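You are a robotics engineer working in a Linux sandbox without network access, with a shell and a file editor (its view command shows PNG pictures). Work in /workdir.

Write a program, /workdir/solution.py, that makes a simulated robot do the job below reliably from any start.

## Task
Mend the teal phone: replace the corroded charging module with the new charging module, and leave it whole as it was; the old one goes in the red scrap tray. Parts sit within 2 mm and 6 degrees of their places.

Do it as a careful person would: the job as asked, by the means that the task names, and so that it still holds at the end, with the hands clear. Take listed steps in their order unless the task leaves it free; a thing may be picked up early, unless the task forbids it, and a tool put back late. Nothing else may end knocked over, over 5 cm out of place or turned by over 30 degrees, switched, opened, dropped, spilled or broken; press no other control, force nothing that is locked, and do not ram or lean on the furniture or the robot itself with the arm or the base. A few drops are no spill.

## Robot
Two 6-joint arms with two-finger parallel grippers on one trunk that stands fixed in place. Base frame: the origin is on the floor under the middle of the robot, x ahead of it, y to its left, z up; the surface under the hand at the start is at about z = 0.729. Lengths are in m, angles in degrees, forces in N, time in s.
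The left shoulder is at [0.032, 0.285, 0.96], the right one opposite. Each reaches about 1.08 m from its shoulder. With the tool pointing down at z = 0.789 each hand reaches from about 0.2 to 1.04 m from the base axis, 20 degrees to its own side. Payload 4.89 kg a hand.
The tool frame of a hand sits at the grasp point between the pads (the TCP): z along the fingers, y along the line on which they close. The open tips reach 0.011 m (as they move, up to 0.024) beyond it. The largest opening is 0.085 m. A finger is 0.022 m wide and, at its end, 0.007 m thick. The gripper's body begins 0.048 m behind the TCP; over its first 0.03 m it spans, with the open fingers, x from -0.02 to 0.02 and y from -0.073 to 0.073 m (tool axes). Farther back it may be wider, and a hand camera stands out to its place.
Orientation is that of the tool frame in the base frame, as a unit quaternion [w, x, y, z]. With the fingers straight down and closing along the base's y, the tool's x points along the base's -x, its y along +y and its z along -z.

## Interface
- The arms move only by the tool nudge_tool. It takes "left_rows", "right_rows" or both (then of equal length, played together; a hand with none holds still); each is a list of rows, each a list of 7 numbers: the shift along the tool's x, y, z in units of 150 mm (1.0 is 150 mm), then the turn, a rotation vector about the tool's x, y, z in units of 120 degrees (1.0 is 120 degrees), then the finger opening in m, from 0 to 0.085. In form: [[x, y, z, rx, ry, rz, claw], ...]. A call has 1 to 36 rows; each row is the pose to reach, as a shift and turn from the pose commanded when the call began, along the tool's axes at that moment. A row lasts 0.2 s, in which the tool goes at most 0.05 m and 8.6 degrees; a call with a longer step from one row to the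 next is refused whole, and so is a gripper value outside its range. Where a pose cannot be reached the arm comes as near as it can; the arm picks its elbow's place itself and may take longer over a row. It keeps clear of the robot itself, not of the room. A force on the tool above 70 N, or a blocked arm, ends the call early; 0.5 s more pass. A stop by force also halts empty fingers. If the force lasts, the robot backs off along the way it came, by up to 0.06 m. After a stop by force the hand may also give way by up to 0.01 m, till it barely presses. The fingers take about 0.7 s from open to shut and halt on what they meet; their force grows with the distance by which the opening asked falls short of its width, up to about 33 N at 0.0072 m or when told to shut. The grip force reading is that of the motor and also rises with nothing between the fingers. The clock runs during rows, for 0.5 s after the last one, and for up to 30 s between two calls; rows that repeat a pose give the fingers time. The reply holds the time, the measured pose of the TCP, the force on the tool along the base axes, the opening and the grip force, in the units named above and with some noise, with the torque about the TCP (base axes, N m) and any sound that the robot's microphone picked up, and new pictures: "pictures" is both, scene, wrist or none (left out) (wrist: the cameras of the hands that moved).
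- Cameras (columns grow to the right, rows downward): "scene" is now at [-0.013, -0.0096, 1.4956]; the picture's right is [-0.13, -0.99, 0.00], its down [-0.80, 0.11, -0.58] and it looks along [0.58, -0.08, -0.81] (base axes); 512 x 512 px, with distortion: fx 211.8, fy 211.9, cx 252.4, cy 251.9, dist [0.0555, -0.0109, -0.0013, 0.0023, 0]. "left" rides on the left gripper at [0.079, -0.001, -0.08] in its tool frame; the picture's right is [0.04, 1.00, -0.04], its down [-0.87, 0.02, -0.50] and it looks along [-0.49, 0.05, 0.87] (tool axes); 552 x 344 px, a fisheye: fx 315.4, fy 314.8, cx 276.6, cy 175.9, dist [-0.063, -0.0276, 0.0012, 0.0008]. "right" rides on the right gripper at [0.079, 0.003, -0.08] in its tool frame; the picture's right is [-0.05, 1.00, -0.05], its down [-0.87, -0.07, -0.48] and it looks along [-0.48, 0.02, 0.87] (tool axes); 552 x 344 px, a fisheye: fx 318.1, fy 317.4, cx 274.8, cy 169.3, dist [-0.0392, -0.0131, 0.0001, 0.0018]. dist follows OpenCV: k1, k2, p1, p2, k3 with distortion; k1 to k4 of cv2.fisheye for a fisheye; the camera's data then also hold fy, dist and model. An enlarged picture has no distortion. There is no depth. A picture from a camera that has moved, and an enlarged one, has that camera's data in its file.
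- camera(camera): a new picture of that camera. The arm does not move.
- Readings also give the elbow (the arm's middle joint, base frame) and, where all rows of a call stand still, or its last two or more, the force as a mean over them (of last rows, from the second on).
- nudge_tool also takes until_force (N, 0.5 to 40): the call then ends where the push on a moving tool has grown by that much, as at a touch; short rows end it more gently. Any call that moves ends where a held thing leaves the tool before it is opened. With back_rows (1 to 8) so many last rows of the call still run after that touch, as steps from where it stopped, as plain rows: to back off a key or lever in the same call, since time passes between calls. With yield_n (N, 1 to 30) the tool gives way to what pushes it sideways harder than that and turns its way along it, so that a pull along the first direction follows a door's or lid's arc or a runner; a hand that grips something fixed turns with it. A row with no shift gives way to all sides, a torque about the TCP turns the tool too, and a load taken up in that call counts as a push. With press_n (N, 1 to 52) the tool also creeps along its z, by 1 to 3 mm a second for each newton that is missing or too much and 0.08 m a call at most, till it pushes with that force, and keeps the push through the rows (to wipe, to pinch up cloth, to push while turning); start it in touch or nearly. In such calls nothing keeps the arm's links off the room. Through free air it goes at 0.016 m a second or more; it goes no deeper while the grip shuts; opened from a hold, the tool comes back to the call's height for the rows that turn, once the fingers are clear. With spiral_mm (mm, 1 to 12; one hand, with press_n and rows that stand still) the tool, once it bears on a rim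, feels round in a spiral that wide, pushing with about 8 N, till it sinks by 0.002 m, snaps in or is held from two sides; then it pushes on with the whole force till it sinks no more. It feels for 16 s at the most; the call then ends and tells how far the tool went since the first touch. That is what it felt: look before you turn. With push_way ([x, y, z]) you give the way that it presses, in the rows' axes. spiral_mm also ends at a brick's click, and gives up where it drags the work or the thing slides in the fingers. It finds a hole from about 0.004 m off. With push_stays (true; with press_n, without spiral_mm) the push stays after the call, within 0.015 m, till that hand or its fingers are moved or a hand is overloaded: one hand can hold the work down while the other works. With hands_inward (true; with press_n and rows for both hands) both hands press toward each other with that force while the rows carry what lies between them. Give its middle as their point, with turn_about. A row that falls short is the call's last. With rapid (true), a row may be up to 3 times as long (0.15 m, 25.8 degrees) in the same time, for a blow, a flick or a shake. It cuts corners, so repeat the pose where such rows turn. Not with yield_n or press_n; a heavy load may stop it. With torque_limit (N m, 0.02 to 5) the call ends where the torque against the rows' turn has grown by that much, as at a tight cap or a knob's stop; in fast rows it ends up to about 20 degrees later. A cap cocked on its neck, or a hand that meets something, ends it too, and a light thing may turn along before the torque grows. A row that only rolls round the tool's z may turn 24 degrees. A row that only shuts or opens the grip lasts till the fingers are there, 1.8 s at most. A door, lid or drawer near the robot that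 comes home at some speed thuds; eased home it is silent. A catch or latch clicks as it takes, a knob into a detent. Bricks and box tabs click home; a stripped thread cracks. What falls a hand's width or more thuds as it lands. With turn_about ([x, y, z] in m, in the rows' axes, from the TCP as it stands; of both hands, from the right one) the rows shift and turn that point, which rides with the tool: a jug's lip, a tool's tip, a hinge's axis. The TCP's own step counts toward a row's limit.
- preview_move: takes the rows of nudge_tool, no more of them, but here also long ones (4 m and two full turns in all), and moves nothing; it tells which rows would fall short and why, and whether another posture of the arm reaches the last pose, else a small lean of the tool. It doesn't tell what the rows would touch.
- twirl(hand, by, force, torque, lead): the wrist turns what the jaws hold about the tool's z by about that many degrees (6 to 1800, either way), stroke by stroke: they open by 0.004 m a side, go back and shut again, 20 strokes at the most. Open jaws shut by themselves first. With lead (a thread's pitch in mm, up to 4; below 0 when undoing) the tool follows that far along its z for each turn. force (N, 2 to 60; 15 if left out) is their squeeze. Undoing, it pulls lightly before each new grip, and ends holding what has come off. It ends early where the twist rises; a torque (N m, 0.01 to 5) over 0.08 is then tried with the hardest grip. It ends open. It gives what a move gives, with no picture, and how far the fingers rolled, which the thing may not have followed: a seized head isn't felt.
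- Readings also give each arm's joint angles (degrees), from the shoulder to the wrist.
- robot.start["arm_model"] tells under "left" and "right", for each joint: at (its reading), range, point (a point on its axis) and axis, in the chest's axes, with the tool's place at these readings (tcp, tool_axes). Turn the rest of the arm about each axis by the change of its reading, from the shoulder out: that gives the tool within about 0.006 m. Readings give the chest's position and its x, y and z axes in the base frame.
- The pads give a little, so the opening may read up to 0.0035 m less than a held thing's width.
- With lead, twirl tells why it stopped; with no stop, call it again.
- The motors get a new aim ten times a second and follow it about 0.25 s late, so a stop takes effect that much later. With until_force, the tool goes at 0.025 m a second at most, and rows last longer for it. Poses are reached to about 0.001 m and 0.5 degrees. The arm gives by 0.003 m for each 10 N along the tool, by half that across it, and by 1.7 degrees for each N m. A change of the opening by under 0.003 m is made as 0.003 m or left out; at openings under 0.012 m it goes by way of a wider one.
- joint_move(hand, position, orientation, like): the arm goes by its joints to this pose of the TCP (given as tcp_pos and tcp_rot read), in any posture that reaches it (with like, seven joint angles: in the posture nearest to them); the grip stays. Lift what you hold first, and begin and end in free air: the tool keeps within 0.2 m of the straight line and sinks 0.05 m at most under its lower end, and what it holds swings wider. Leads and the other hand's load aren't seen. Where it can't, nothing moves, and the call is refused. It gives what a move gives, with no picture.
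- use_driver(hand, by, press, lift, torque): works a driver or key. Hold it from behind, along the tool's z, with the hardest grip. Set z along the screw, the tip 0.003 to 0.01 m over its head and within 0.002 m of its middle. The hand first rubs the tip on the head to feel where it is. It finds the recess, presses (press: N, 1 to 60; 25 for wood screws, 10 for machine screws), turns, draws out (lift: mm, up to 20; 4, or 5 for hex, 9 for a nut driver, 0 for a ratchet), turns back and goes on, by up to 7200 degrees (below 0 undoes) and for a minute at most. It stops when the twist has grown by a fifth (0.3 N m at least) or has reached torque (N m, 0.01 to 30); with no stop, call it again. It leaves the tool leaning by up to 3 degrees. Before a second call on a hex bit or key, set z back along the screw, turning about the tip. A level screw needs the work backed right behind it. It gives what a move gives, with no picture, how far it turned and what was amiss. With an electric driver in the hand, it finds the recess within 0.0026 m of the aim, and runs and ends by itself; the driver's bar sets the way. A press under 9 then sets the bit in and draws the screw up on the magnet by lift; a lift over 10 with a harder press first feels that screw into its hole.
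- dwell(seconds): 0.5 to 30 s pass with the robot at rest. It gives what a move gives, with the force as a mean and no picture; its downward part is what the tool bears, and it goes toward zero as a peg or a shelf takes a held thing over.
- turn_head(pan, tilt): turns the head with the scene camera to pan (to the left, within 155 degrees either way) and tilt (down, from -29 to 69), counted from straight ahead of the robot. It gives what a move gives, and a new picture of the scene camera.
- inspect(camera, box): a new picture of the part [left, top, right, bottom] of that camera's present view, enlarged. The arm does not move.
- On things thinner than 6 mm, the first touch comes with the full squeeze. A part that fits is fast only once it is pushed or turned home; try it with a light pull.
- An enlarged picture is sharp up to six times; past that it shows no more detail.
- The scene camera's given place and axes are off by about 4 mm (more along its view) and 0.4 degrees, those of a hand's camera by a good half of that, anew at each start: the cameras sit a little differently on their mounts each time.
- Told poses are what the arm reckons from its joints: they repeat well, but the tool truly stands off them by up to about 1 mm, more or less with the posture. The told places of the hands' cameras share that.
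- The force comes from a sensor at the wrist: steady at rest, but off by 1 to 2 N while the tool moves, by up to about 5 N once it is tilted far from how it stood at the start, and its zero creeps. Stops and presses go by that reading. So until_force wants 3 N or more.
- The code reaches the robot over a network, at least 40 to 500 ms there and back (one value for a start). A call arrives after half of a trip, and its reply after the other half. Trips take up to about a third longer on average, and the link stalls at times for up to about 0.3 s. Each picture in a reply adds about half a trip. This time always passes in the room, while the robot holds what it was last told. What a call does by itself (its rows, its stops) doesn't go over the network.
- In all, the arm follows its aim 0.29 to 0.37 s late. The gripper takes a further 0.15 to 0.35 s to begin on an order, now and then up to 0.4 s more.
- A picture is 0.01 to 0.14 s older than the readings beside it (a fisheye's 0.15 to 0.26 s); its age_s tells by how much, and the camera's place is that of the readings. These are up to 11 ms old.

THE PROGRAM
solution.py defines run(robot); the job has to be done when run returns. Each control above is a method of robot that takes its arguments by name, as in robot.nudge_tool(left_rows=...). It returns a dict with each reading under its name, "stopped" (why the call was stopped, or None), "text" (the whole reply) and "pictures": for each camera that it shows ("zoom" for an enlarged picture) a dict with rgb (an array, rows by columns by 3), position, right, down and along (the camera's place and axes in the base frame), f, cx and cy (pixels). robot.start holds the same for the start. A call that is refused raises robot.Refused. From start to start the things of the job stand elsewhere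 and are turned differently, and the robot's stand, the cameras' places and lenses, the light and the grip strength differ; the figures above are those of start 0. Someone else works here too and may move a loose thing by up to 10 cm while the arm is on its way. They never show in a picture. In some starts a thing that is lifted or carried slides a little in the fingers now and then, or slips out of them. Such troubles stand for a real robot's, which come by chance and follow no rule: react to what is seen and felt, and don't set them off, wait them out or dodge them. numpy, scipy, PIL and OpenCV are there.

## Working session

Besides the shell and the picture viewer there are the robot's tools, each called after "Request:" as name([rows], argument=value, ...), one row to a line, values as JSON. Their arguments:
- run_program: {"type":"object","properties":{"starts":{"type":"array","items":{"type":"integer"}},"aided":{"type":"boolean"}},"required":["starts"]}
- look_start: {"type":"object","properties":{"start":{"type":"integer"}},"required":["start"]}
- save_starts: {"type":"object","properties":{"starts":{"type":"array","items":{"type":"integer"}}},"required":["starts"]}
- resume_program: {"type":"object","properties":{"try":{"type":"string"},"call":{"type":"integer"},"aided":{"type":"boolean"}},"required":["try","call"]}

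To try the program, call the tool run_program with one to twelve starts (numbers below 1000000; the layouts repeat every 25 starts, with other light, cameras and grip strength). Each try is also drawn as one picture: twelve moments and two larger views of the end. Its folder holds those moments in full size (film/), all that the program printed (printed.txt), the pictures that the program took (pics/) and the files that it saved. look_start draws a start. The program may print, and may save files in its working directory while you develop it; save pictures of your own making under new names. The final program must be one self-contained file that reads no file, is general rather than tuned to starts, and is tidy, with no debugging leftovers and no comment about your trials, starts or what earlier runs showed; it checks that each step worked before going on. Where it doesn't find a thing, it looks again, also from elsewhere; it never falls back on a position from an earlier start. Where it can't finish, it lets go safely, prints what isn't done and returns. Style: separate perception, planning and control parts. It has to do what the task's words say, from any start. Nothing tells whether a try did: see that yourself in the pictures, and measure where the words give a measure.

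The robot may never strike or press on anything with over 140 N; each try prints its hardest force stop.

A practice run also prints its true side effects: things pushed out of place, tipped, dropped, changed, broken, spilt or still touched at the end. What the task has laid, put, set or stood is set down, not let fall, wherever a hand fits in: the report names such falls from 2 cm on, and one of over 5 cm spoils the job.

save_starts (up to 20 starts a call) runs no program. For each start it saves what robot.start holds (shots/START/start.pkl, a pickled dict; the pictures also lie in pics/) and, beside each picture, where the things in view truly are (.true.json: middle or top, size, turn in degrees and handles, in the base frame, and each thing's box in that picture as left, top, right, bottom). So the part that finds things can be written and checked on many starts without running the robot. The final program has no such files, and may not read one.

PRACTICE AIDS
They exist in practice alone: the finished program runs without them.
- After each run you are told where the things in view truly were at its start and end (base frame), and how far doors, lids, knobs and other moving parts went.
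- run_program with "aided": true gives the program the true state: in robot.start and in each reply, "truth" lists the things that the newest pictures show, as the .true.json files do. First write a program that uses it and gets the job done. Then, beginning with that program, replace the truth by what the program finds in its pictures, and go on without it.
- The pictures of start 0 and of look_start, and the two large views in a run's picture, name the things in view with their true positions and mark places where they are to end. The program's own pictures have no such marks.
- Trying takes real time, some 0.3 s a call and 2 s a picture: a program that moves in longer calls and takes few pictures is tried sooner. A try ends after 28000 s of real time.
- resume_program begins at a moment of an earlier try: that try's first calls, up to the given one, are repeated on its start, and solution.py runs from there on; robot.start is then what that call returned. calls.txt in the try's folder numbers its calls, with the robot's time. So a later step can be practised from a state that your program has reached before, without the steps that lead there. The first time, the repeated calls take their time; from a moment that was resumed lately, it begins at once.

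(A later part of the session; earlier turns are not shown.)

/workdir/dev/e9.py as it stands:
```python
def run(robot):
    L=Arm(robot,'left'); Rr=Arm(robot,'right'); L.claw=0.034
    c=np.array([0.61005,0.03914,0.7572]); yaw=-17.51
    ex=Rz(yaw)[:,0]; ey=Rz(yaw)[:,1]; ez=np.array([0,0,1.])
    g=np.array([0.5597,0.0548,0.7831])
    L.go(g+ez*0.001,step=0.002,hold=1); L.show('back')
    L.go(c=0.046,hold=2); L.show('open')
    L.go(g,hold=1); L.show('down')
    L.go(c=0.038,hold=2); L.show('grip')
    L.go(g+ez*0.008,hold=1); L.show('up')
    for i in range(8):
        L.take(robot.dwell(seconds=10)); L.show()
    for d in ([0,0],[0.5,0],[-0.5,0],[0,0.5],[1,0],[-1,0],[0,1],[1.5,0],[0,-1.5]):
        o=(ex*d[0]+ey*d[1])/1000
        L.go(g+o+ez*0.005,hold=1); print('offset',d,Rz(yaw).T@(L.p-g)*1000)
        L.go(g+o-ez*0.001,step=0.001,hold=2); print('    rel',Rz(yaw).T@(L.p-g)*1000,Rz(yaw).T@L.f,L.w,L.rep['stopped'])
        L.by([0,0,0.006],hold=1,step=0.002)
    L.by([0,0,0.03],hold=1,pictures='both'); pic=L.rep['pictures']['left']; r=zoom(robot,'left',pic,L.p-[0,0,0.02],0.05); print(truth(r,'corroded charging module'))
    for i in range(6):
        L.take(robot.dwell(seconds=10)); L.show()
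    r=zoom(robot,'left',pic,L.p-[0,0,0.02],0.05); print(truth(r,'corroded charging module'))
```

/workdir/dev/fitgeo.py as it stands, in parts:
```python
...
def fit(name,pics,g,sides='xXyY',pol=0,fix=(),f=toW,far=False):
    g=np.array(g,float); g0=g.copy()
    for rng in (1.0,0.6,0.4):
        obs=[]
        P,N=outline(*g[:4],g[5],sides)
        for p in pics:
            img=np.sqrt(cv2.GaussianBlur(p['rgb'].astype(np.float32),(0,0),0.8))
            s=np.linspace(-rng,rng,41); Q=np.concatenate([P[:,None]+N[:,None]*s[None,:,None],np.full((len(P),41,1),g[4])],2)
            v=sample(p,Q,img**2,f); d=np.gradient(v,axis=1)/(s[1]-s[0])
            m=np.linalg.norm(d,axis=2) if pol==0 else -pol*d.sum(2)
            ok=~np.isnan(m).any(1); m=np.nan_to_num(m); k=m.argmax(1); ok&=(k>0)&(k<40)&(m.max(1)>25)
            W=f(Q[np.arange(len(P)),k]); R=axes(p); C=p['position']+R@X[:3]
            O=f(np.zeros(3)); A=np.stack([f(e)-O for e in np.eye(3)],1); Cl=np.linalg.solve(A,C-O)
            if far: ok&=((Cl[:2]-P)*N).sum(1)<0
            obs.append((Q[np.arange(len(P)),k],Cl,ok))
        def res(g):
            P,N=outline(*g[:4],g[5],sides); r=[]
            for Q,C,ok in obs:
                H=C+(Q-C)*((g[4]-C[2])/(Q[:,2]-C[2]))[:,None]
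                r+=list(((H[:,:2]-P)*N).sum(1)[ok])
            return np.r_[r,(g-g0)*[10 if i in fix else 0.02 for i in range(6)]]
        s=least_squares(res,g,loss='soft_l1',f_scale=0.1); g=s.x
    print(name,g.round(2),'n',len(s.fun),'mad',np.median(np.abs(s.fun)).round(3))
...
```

View /workdir/tmp/a.png

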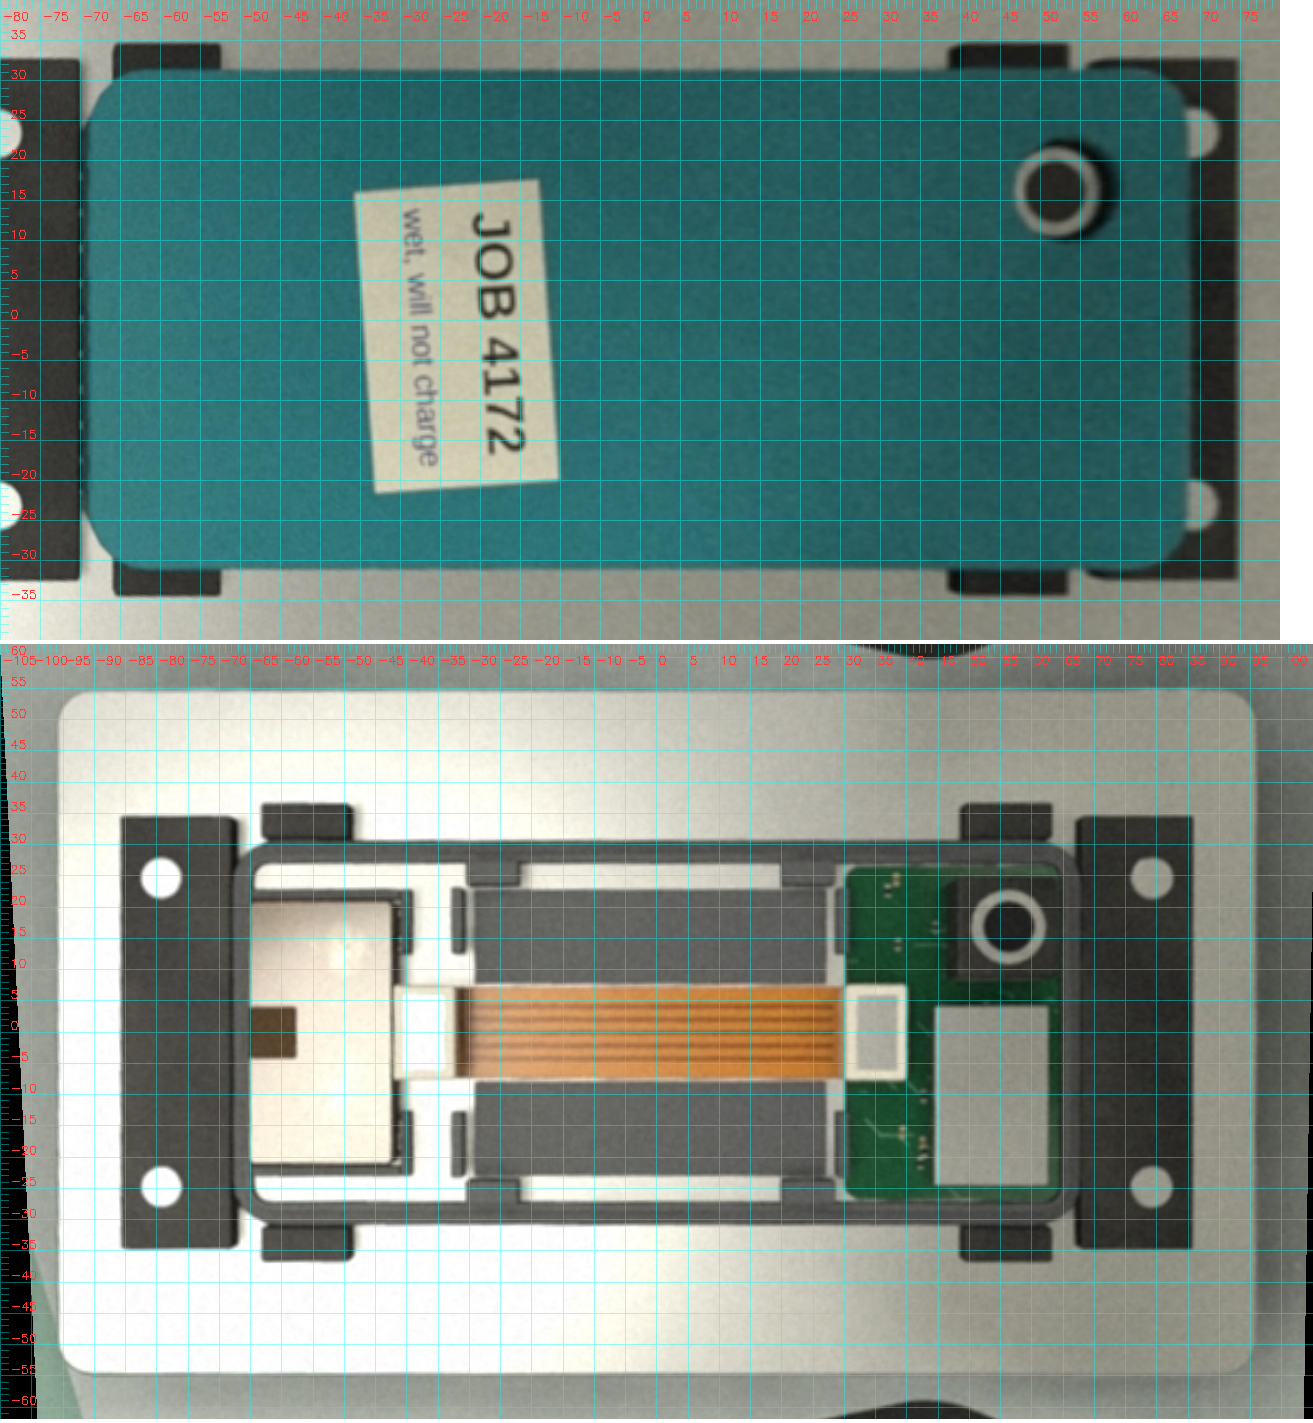

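```bash
mkdir -p /workdir/src; cd /workdir; cat > src/1_model.py <<'EOF'
"""Mend the teal phone: swap its corroded charging module for the new one.

The right hand takes the phone apart from the top (cover, battery, speaker, link strip), lays the parts on the
bench mat, puts the corroded module in the scrap tray and builds the phone up again round the new module.

Sections: geometry, what the things look like, perception, planning, control, the job.
Poses are 4 x 4 matrices in metres. A part's frame lies in the middle of its top face with z up; once the part
is fitted, x points to the phone's camera end. The phone's frame lies amid the holder's four screw heads.
"""
from dataclasses import dataclass

import cv2
import numpy as np
from scipy import fft
from scipy.optimize import least_squares
from scipy.spatial.transform import Rotation

MM = 1e-3


class Unfinished(Exception):
    """The job cannot go on."""


class Setback(Exception):
    """A step went wrong in a way that another attempt may put right."""


# ======================================================================================================
# Geometry
# ======================================================================================================

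inv = np.linalg.inv


def pose(position=(0, 0, 0), yaw=0.0, pitch=0.0, roll=0.0):
    matrix = np.eye(4)
    matrix[:3, :3] = Rotation.from_euler("ZYX", [yaw, pitch, roll], degrees=True).as_matrix()
    matrix[:3, 3] = position
    return matrix


def twist(vector):
    """The pose of a shift (first three numbers) and a rotation vector (last three)."""
    matrix = np.eye(4)
    matrix[:3, :3] = Rotation.from_rotvec(vector[3:]).as_matrix()
    matrix[:3, 3] = vector[:3]
    return matrix


def untwist(matrix):
    return np.r_[matrix[:3, 3], Rotation.from_matrix(matrix[:3, :3]).as_rotvec()]


def apply(matrix, points):
    return np.asarray(points, float) @ matrix[:3, :3].T + matrix[:3, 3]


def shifted(matrix, by):
    return pose(by) @ matrix


def raised(matrix, by):
    return shifted(matrix, (0, 0, by))


def at_height(matrix, z):
    return raised(matrix, z - matrix[2, 3])


def yaw_of(matrix):
    return np.degrees(np.arctan2(matrix[1, 0] - matrix[0, 1], matrix[0, 0] + matrix[1, 1]))


def tilt_of(matrix):
    return np.degrees(np.arccos(np.clip(matrix[2, 2], -1, 1)))


def levelled(matrix):
    return pose(matrix[:3, 3], yaw_of(matrix))


def apart(first, second):
    """Level distance between two poses."""
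    return np.linalg.norm(first[:2, 3] - second[:2, 3])


def wrap(angle):
    return (angle + 180) % 360 - 180


def square(centre, half):
    """Corners of a level square."""
    return np.asarray(centre) + half * np.array([[1, 1, 0], [1, -1, 0], [-1, -1, 0], [-1, 1, 0]])


def blocked(points, eye, boxes):
    """Which points are hidden from the eye by axis-parallel boxes, each a (low corner, high corner)."""
    hidden = np.zeros(len(points), bool)
    rays = eye - points + 1e-12
    for low, high in boxes:
        first, second = (low - points) / rays, (high - points) / rays
        enter, leave = np.minimum(first, second).max(1), np.maximum(first, second).min(1)
        hidden |= (enter < leave) & (leave > 0) & (enter < 1)
    return hidden


# ======================================================================================================
# What the things look like: millimetres at nominal size; the true size is measured on the holder
# ======================================================================================================

COLOURS = {
    "teal": (35, 115, 120), "blue": (55, 85, 140), "brown": (115, 85, 62), "orange": (205, 122, 42),
    "yellow": (215, 180, 60), "red": (170, 42, 36), "black": (48, 48, 48), "white": (190, 190, 190),
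}


@dataclass(frozen=True)
class Block:
    """A box with rounded corners; one without thickness is a print on a face."""
    colour: str
    centre: tuple
    half: tuple
    top: float = 0.0
    thick: float = 0.0
    radius: float = 0.0
    yaw: float = 0.0


@dataclass(frozen=True)
class Part:
    name: str
    blocks: tuple
    seat: tuple             # x and z of the part's frame in the phone's
    width: float            # between the fingers
    depth: float            # how far below its top the fingertips take it
    press_opening: float    # finger opening for pressing it home
    press_yaw: float = 0.0
    grip_x: float = 0.0


def module_blocks(board, port):
    return (Block(board, (0, 0), (11.5, 20.9), thick=4.4, radius=1.2),
            Block(port, (-7.6, 0), (3.8, 4.15)),
            Block(board, (16.0, 0), (4.5, 7.3), top=-2.9, thick=1.5),
            Block("yellow", (16.2, 0), (2.4, 5.3), top=-2.9))


COVER = Part("back cover", (
    Block("teal", (0, 0), (69.0, 31.3), thick=11.8, radius=9.0),
    Block("white", (-23.0, -2.0), (11.5, 18.9), yaw=4.0),
), seat=(0, 12.7), width=62.9, depth=9.0, press_opening=36)
BATTERY = Part("battery", (
    Block("black", (0, 0), (29.5, 23.0), thick=7.2, radius=1.5),
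    Block("white", (-7.7, 0), (14.65, 18.85)),
    Block("yellow", (20.0, 0), (2.7, 22.0)),
), seat=(-0.6, 10.2), width=46.0, depth=6.0, press_opening=22)
SPEAKER = Part("speaker box", (
    Block("black", (0, 0), (11.5, 26.4), thick=9.0, radius=1.0),
    Block("white", (0, -13.5), (7.35, 9.45), radius=5.3),
), seat=(-52.8, 10.5), width=53.2, depth=6.2, press_opening=32)
STRIP = Part("link strip", (
    Block("orange", (0, 0), (30.2, 7.3), top=-6.8, thick=0.9),
    Block("white", (-34.9, 0), (4.7, 7.3), thick=6.0),
    Block("white", (34.9, 0), (4.7, 7.3), thick=6.0),
    Block("white", (-34.9, 0), (3.15, 5.75)),
    Block("white", (34.9, 0), (3.15, 5.75)),
), seat=(-0.6, 9.0), width=14.7, depth=4.2, press_opening=63, press_yaw=90, grip_x=31.0)
OLD_MODULE = Part("corroded module", module_blocks("brown", "brown"),
                  seat=(-52.8, 5.9), width=41.8, depth=3.4, press_opening=20)
NEW_MODULE = Part("new module", module_blocks("blue", "white"),
                  seat=(-52.8, 5.9), width=41.8, depth=3.4, press_opening=20)

SCREWS = np.array([(x * 80.5, y * 25.1, 0) for x in (-1, 1) for y in (-1, 1)])
SCREW_RADIUS = 3.2
HOLDER_PLATE = Block("white", (0, 0), (100.3, 57.5), top=-4.2, thick=16.8, radius=6.0)
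CLOSED_PHONE = (
    HOLDER_PLATE,
    Block("black", (-80.4, 0), (10.8, 35.4), thick=4.0),
    Block("black", (80.4, 0), (10.8, 35.4), thick=4.0),
    Block("teal", (0, 0), (69.0, 31.3), top=12.7, thick=11.8, radius=9.0),
    Block("white", (-23.0, -2.0), (11.5, 18.9), top=12.7, yaw=4.0),
)
BOARD_LEVEL = -21.0         # parts board and bench mat, in the phone's frame
MAT_LEVEL = -28.4
PROUD = 1.2                 # a part that lies in its seat stands so much higher till it is pressed home


class Shape:
    """Blocks at their true size, as outline points with normals and as coloured points on the top faces."""

    def __init__(self, blocks, scale=1.0):
        unit = scale * MM
        size = max(np.hypot(*np.add(np.abs(block.centre), block.half)) for block in blocks)
        outlines = [self._outline(block, size / 16) for block in blocks]
        counts = [len(points) for points, _ in outlines]
        self.radius = size * unit
        self.height = max(block.thick - block.top for block in blocks) * unit
        self.points = np.vstack([points for points, _ in outlines]) * unit
        self.normals = np.vstack([normals for _, normals in outlines])
        self.thick = np.repeat([block.thick for block in blocks], counts) * unit
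        self.solids = [self._core(block) * unit for block in blocks if block.thick]
        self.faces = [(block.colour, self._face(block, blocks[i + 1:]) * unit) for i, block in enumerate(blocks)]
        self.faces = [(colour, points) for colour, points in self.faces if len(points)]

    @staticmethod
    def _frame(block):
        return pose((*block.centre, block.top), block.yaw)

    @staticmethod
    def _core(block):
        half = np.subtract(block.half, 0.4 + 0.3 * block.radius)
        return np.array([[*(block.centre - half), block.top - block.thick + 0.2],
                         [*(block.centre + half), block.top - 0.2]])

    @classmethod
    def _outline(cls, block, spacing):
        points, normals = [], []
        for quarter in range(4):
            frame = cls._frame(block) @ pose(yaw=90 * quarter)
            out, along = block.half[::-1] if quarter % 2 else block.half
            straight = along - max(block.radius, 1.0)
            spots = [(out, y, 1, 0) for y in np.linspace(-straight, straight, max(3, round(2 * straight / spacing)))]
            if block.radius > 2:
                spots += [(out + block.radius * (np.cos(a) - 1), along + block.radius * (np.sin(a) - 1),
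                           np.cos(a), np.sin(a)) for a in np.radians([18, 36, 54, 72])]
            points += [apply(frame, (x, y, 0)) for x, y, _, _ in spots]
            normals += [frame[:3, :3] @ (x, y, 0) for _, _, x, y in spots]
        return np.array(points), np.array(normals)

    @classmethod
    def _face(cls, block, above):
        steps = np.linspace(-0.85, 0.85, 9)
        points = apply(cls._frame(block), [(x * block.half[0], y * block.half[1], 0) for x in steps for y in steps])
        for other in above:
            local = apply(inv(cls._frame(other)), points)
            points = points[(np.abs(local[:, :2]) > np.add(other.half, 1.0)).any(1)]
        return points

    def outline_from(self, eye):
        """The outline as an eye (in the shape's frame) sees it: points, normals, and which lie at a wall's foot."""
        foot = (((eye - self.points) * self.normals).sum(1) > 0) & (self.thick > 0)
        points = self.points - np.outer(self.thick * foot, (0, 0, 1))
        seen = ~blocked(points, eye, self.solids)
        return points[seen], self.normals[seen], foot[seen]


MAX_OPENING = 0.085


def finger_reach(opening):
    """How far the fingertips stand beyond the grasp point; the linkage pushes them out as it shuts."""
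    return np.interp(opening / MM, [0, 8, 15, 25, 35, 45, 55, 65, 75, 85],
                     [24.0, 24.3, 24.3, 23.9, 23.2, 21.8, 20.1, 17.7, 14.6, 11.0]) * MM


def finger_boxes(opening):
    """Boxes round the pads, links and body of a gripper, in the hand's frame."""
    side, tip = opening / 2 / MM, -finger_reach(opening) / MM
    boxes = [((-38, -45, 48), (38, 45, 150))]
    for x, near, far, low, high in ((12, side + 0.6, side + 9, tip - 1, tip + 40),
                                    (15, side + 5, side + 24, tip + 14, tip + 60),
                                    (21, side + 5, 75, tip + 36, 90)):
        boxes += [((-x, near, low), (x, far, high)), ((-x, -far, low), (x, -near, high))]
    return np.array(boxes) * MM


EOF
cat > src/2_perception.py <<'EOF'
# ======================================================================================================
# Perception
# ======================================================================================================

def told_pose(picture):
    """A camera's pose as the robot tells it: x right, y down, z along the view."""
    matrix = pose(picture["position"])
    axes = np.column_stack([picture["right"], picture["down"], picture["along"]])
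    matrix[:3, :3] = Rotation.from_matrix(axes).as_matrix()
    return matrix


def chroma(rgb):
    logs = np.log(np.asarray(rgb, float) + 12)
    return logs[..., [0, 2]] - logs[..., [1]]


class Camera:
    """Takes enlarged pictures of chosen places. It rides on the given hand, or else stands still."""

    def __init__(self, robot, name, picture, hand=None):
        self.robot, self.name, self.lens, self.hand = robot, name, picture, hand
        self.mount = inv(hand.pose) @ told_pose(picture) if hand else told_pose(picture)
        self.correction = np.eye(4)
        self.balance = np.ones(3)

    def pixels(self, points):
        """Where points lie in the camera's own, distorted picture."""
        local = apply(inv(self.hand.pose @ self.mount if self.hand else self.mount), points)
        flat = local[:, :2] / np.maximum(local[:, 2:], 1e-3)
        radius = np.linalg.norm(flat, axis=1, keepdims=True) + 1e-9
        k = self.lens.get("dist", (0, 0))
        if self.lens.get("model") == "fisheye":
            angle = np.arctan(radius)
            flat = flat * angle * (1 + k[0] * angle ** 2 + k[1] * angle ** 4) / radius
        else:
            flat = flat * (1 + k[0] * np.minimum(radius, 1.3) ** 2 + k[1] * np.minimum(radius, 1.3) ** 4)
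        return flat * self.lens["f"] + (self.lens["cx"], self.lens["cy"])

    def look(self, points):
        size = np.array(self.lens["rgb"].shape[1::-1])
        pixels = self.pixels(points)
        low = np.clip(np.floor(pixels.min(0)), 0, size - 24)
        high = np.clip(np.ceil(pixels.max(0)), low + 24, size)
        reply = self.robot.inspect(camera=self.name, box=[int(v) for v in (*low, *high)])
        return View(reply["pictures"]["zoom"], self)


class View:
    """An enlarged picture, free of distortion, with the camera's place."""

    def __init__(self, picture, camera):
        self.camera = camera
        self.told = told_pose(picture)
        self.focal, self.centre = picture["f"], np.array([picture["cx"], picture["cy"]])
        self.rgb = cv2.GaussianBlur(np.asarray(picture["rgb"], np.float32), (0, 0), 0.8)
        self.light = np.percentile(self.rgb.mean(2), 80)
        self.fingers = (camera.hand.pose, finger_boxes(camera.hand.width)) if camera.hand else None

    @property
    def pose(self):
        return self.told @ self.camera.correction

    @property
    def eye(self):
        return self.pose[:3, 3]

    def project(self, points, correction=None):
        local = apply(inv(self.pose if correction is None else self.told @ correction), points)
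        return local[..., :2] / np.maximum(local[..., 2:], 1e-3) * self.focal + self.centre

    def pixel_size(self, point):
        return apply(inv(self.pose), point)[2] / self.focal

    def slide(self, point, z):
        """The point at height z that looks the same as the given one."""
        return self.eye + (point - self.eye) * (z - self.eye[2]) / (point[2] - self.eye[2])

    def shows(self, points):
        """Which points lie in the picture and clear of the fingers."""
        pixels = self.project(points)
        seen = ((pixels > 3) & (pixels < np.array(self.rgb.shape[1::-1]) - 4)).all(-1)
        if self.fingers:
            to_hand = inv(self.fingers[0])
            seen &= ~blocked(apply(to_hand, points), apply(to_hand, self.eye), self.fingers[1])
        return seen

    def colours(self, points):
        """The colours seen at a two-dimensional array of points."""
        pixels = self.project(points).astype(np.float32)
        seen = cv2.remap(self.rgb, pixels[..., 0], pixels[..., 1], cv2.INTER_LINEAR, borderMode=cv2.BORDER_REPLICATE)
        return seen * self.camera.balance

    def plan(self, centre, half, step):
        """A level grid of points (rows along x, columns along y) and the colours seen on it."""
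        offsets = np.arange(-round(half / step), round(half / step) + 1) * step
        points = np.stack(np.meshgrid(offsets, offsets, [0.0], indexing="ij"), -1)[:, :, 0] + centre
        return points, self.colours(points)

    def likeness(self, rgb, colour):
        """From 0 to 1, how well colours of this picture pass for a named one, be it paler or deeper."""
        seen, wanted = chroma(rgb), chroma(COLOURS[colour])
        strength = np.clip(seen @ wanted / (wanted @ wanted + 1e-9), 0.6, 1.8)
        miss = np.linalg.norm(seen - strength[..., None] * wanted, axis=-1) / (0.17 + 0.12 * np.linalg.norm(wanted))
        shade = np.log((rgb.mean(-1) + 12) / (self.light + 12))
        darkest, lightest = {"black": (-9, -0.65), "white": (-0.45, 9), "brown": (-1.3, -0.2)}.get(colour, (-1.6, 9))
        return np.exp(-0.5 * (miss ** 2 + ((shade - np.clip(shade, darkest, lightest)) / 0.2) ** 2))

    def colour_match(self, shape, place):
        """How well the picture bears a shape's colours where it would lie."""
        marks = [self.likeness(self.colours(apply(place, points)[None])[0], colour).mean()
                 for colour, points in shape.faces]
        return np.sqrt(marks[0] * np.mean(marks))


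@dataclass
class Sighting:
    pose: np.ndarray
    score: float


def edge_directions(rgb):
    """Edge strength (0 to 1) and doubled edge angle at each pixel, as complex numbers."""
    smooth = cv2.GaussianBlur(np.log(rgb + 25).astype(np.float32), (0, 0), 1.1)
    along_x, along_y = np.gradient(smooth, axis=(0, 1))
    field = ((along_x + 1j * along_y) ** 2).sum(2)
    return field / ((along_x ** 2 + along_y ** 2).sum(2) + 0.04 ** 2)


def search(view, shape, centre, half, yaws=range(-180, 180, 5)):
    """The likeliest level pose of a shape within a square of a picture, by its outline and its colours."""
    step = shape.radius / 32
    margin = 44
    grid, rgb = view.plan(centre, half + margin * step, step)
    field = edge_directions(rgb) * view.shows(grid.reshape(-1, 3)).reshape(grid.shape[:2])
    size = [fft.next_fast_len(n) for n in field.shape]
    spectrum = fft.fft2(field.astype(np.complex64), size)
    candidates = []
    for yaw in yaws:
        place = pose(centre, yaw)
        points, normals, foot = shape.outline_from(apply(inv(place), view.eye))
        flat = np.array([view.slide(point, centre[2]) for point in apply(place, points)]) - centre
        cells = np.round(flat[:, :2] / step).astype(int) % size
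        normals = normals @ place[:3, :3].T
        template = np.zeros(size, np.complex64)
        np.add.at(template, tuple(cells.T), (normals[:, 0] + 1j * normals[:, 1]) ** 2 / len(points))
        scores = fft.ifft2(spectrum * fft.fft2(template).conj()).real
        scores = scores[margin:len(grid) - margin, margin:len(grid) - margin]
        for _ in range(4):
            row, column = np.unravel_index(scores.argmax(), scores.shape)
            candidates.append((scores[row, column], grid[row + margin, column + margin], yaw))
            scores[max(row - 8, 0):row + 9, max(column - 8, 0):column + 9] = 0
    best = Sighting(pose(centre), 0.0)
    for outline_score, position, yaw in sorted(candidates, key=lambda candidate: -candidate[0]):
        if outline_score <= best.score:
            break
        score = outline_score * view.colour_match(shape, pose(position, yaw))
        if score > best.score:
            best = Sighting(pose(position, yaw), score)
    return best


def trace_edges(view, points, normals, span):
    """For each point, how far along its normal the clearest colour step lies, and whether there is one."""
    pixel = view.pixel_size(points.mean(0))
    count = max(4, int(np.ceil(span / pixel / 0.7)))
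    offsets = np.arange(-count - 1, count + 2) * 0.7 * pixel
    sideways = np.cross(normals, (0, 0, 1))[:, None]
    lines = points[:, None] + normals[:, None] * offsets[:, None]
    profile = np.mean([np.sqrt(view.colours(lines + sideways * k * pixel) + 4) for k in (-3, -1.5, 0, 1.5, 3)], 0)
    slope = np.linalg.norm(profile[:, 2:] - profile[:, :-2], axis=2)
    offsets = offsets[1:-1]
    crest = np.zeros_like(slope, bool)
    crest[:, 1:-1] = (slope[:, 1:-1] > slope[:, :-2]) & (slope[:, 1:-1] >= slope[:, 2:])
    peak = np.clip((slope * crest * np.exp(-0.7 * (offsets / offsets[-1]) ** 2)).argmax(1), 1, 2 * count - 1)
    before, top, after = (slope[np.arange(len(points)), peak + k] for k in (-1, 0, 1))
    fraction = np.clip(0.5 * (after - before) / np.maximum(2 * top - before - after, 1e-6), -0.5, 0.5)
    return offsets[peak] + fraction * 0.7 * pixel, crest.any(1) & (top > 0.25)


def fit(views, shape, guess, freedom, spans=(2.5, 1.5, 0.9, 0.6)):
    """Draw a shape's outline onto the edges in some pictures.

    freedom is how far the guess may be off, in its own frame: three shifts (mm) and three turns (degrees).
    The score is the share of the outline that was found, times the match of the colours.
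    """
    unit = np.r_[np.multiply(freedom[:3], MM), np.radians(freedom[3:])]
    change, found = np.zeros(6), 0.0
    for span in spans:
        place = guess @ twist(change * unit)
        anchors, planes, levels, sought = [], [], [], 0
        for view in views:
            local, normals, foot = shape.outline_from(apply(inv(place), view.eye))
            usable = view.shows(apply(place, local)) & ~foot
            if not usable.any():
                continue
            local, normals = local[usable], normals[usable] @ place[:3, :3].T
            points = apply(place, local)
            offsets, clear = trace_edges(view, points, normals, span * MM)
            sight = np.cross(points + normals * offsets[:, None] - view.eye, np.cross(normals, place[:3, 2]))[clear]
            sight /= np.linalg.norm(sight, axis=1, keepdims=True)
            anchors.append(local[clear])
            planes.append(sight)
            levels.append(sight @ view.eye)
            sought += len(local)
        if sum(map(len, anchors)) < 15:
            return Sighting(guess, 0.0)
        anchors, planes, levels = np.vstack(anchors), np.vstack(planes), np.concatenate(levels)

        def misses(values):
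            return ((apply(guess @ twist(values * unit), anchors) * planes).sum(1) - levels) / MM

        for _ in range(6):
            miss = misses(change)
            slopes = np.column_stack([(misses(change + 1e-4 * axis) - miss) / 1e-4 for axis in np.eye(6)])
            weighted = slopes.T / (1 + (miss / (0.3 * span)) ** 2) / 0.35 ** 2
            change = change - np.linalg.solve(weighted @ slopes + np.eye(6), weighted @ miss + change)
        found = np.sum(np.abs(misses(change)) < 0.35) / sought
    place = guess @ twist(change * unit)
    return Sighting(place, found * np.sqrt(max(view.colour_match(shape, place) for view in views)))


def find_screw(view, near, half):
    """The pixel of the bright screw head on a black clamp that lies near a point, or None."""
    step, radius = 0.25 * MM, SCREW_RADIUS * MM
    grid, rgb = view.plan(near, half + 2 * radius, step)
    reach = round(2 * radius / step)
    disc = (np.hypot(*np.mgrid[-reach:reach + 1, -reach:reach + 1]) * step < radius).astype(np.float32)
    scores = cv2.matchTemplate(np.log(rgb.mean(2) + 12).astype(np.float32), disc, cv2.TM_CCOEFF_NORMED)
    row, column = np.unravel_index(scores.argmax(), scores.shape)
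    if scores[row, column] < 0.7:
        return None
    centre = grid[row + reach, column + reach]
    angles = np.linspace(0, 2 * np.pi, 32, endpoint=False)
    normals = np.column_stack([np.cos(angles), np.sin(angles), 0 * angles])
    terms = np.column_stack([normals[:, :2], np.ones(len(angles))])
    for span in (1.2 * MM, 0.7 * MM):
        offsets, clear = trace_edges(view, centre + radius * normals, normals, span)
        if not (clear & view.shows(centre + radius * normals)).all():
            return None
        solution = np.linalg.lstsq(terms, offsets, rcond=None)[0]
        centre, radius = centre + (*solution[:2], 0), radius + solution[2]
    return view.project(centre) if np.std(offsets - terms @ solution) < 0.09 * MM else None


def survey_holder(marks, guess):
    """The phone's pose and size and the hand camera's true seat, from (view, screw, pixel) marks.

    Also returns the typical miss, in mm.
    """
    unit = np.array([0.02, 0.02, 0.02, 10, 0.04, *[2 * MM] * 3, *np.radians([0.3] * 3)])

    def unpack(values):
        values = values * unit
        return guess @ pose(values[:3], values[3]), 1 + values[4], twist(values[5:])

    def misses(values):
        phone, scale, correction = unpack(values)
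        return np.concatenate([(view.project(apply(phone, screw * scale * MM), correction) - pixel)
                               * view.pixel_size(phone[:3, 3]) / MM for view, screw, pixel in marks])

    solution = least_squares(lambda values: np.r_[misses(values) / 0.1, values], np.zeros(len(unit)), loss="soft_l1",
                             f_scale=2.0).x
    return (*unpack(solution), np.median(np.abs(misses(solution))))


def balance_white(view, phone):
    """Set a camera's colour balance by the bare sides of the grey holder and the board beside it."""
    points = [(x, y, z) for x in range(-60, 61, 10) for y, z in ((-75, -21), (-48, -4), (48, -4), (75, -21))]
    view.camera.balance = np.ones(3)
    rgb = view.colours(apply(phone, np.array(points) * MM)[None])[0] + 1
    view.camera.balance = 1 / np.clip(np.median(rgb / rgb.mean(1, keepdims=True), axis=0), 0.75, 1.3)


def find_tray(view, centre, half):
    """The pose (x along its length) of the red tray, if all of it shows in a square at half its height."""
    step = 1.5 * MM
    grid, rgb = view.plan(centre, half, step)
    tint = chroma(rgb)
    shown = view.shows(grid.reshape(-1, 3)).reshape(grid.shape[:2])
    red = ((tint[..., 0] > 0.45) & (tint[..., 1] > -0.6 * tint[..., 0]) & shown).astype(np.uint8)
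    red = cv2.morphologyEx(red, cv2.MORPH_CLOSE, np.ones((5, 5), np.uint8))
    for contour in cv2.findContours(red, cv2.RETR_EXTERNAL, cv2.CHAIN_APPROX_SIMPLE)[0]:
        corners = cv2.boxPoints(cv2.minAreaRect(contour))[:, ::-1] * step + grid[0, 0, :2]
        short, long = sorted((corners[1] - corners[0], corners[2] - corners[1]), key=np.linalg.norm)
        width, length = np.linalg.norm(short), np.linalg.norm(long)
        filled = cv2.contourArea(cv2.convexHull(contour)) * step ** 2 > 0.8 * width * length
        if filled and 0.064 < width < 0.115 and 0.084 < length < 0.135:
            return pose((*corners.mean(0), centre[2]), np.degrees(np.arctan2(long[1], long[0])))
    return None


def find_free_mat(view, centre, half):
    """A grid on the bench, and how far each of its points lies from anything that is not bare green mat."""
    step = 3 * MM
    grid, rgb = view.plan(centre, half, step)
    tint = chroma(cv2.GaussianBlur(rgb, (0, 0), 1.0))
    green = (tint.sum(2) < -0.2) & (tint[..., 0] < -0.1) & (np.abs(edge_directions(rgb)) < 0.8)
    green &= view.shows(grid.reshape(-1, 3)).reshape(green.shape)
    room = cv2.distanceTransform(np.pad(green, 1).astype(np.uint8), cv2.DIST_L2, 5)[1:-1, 1:-1]
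    return grid.reshape(-1, 3), room.ravel() * step


EOF
```

```text
(no output)
```

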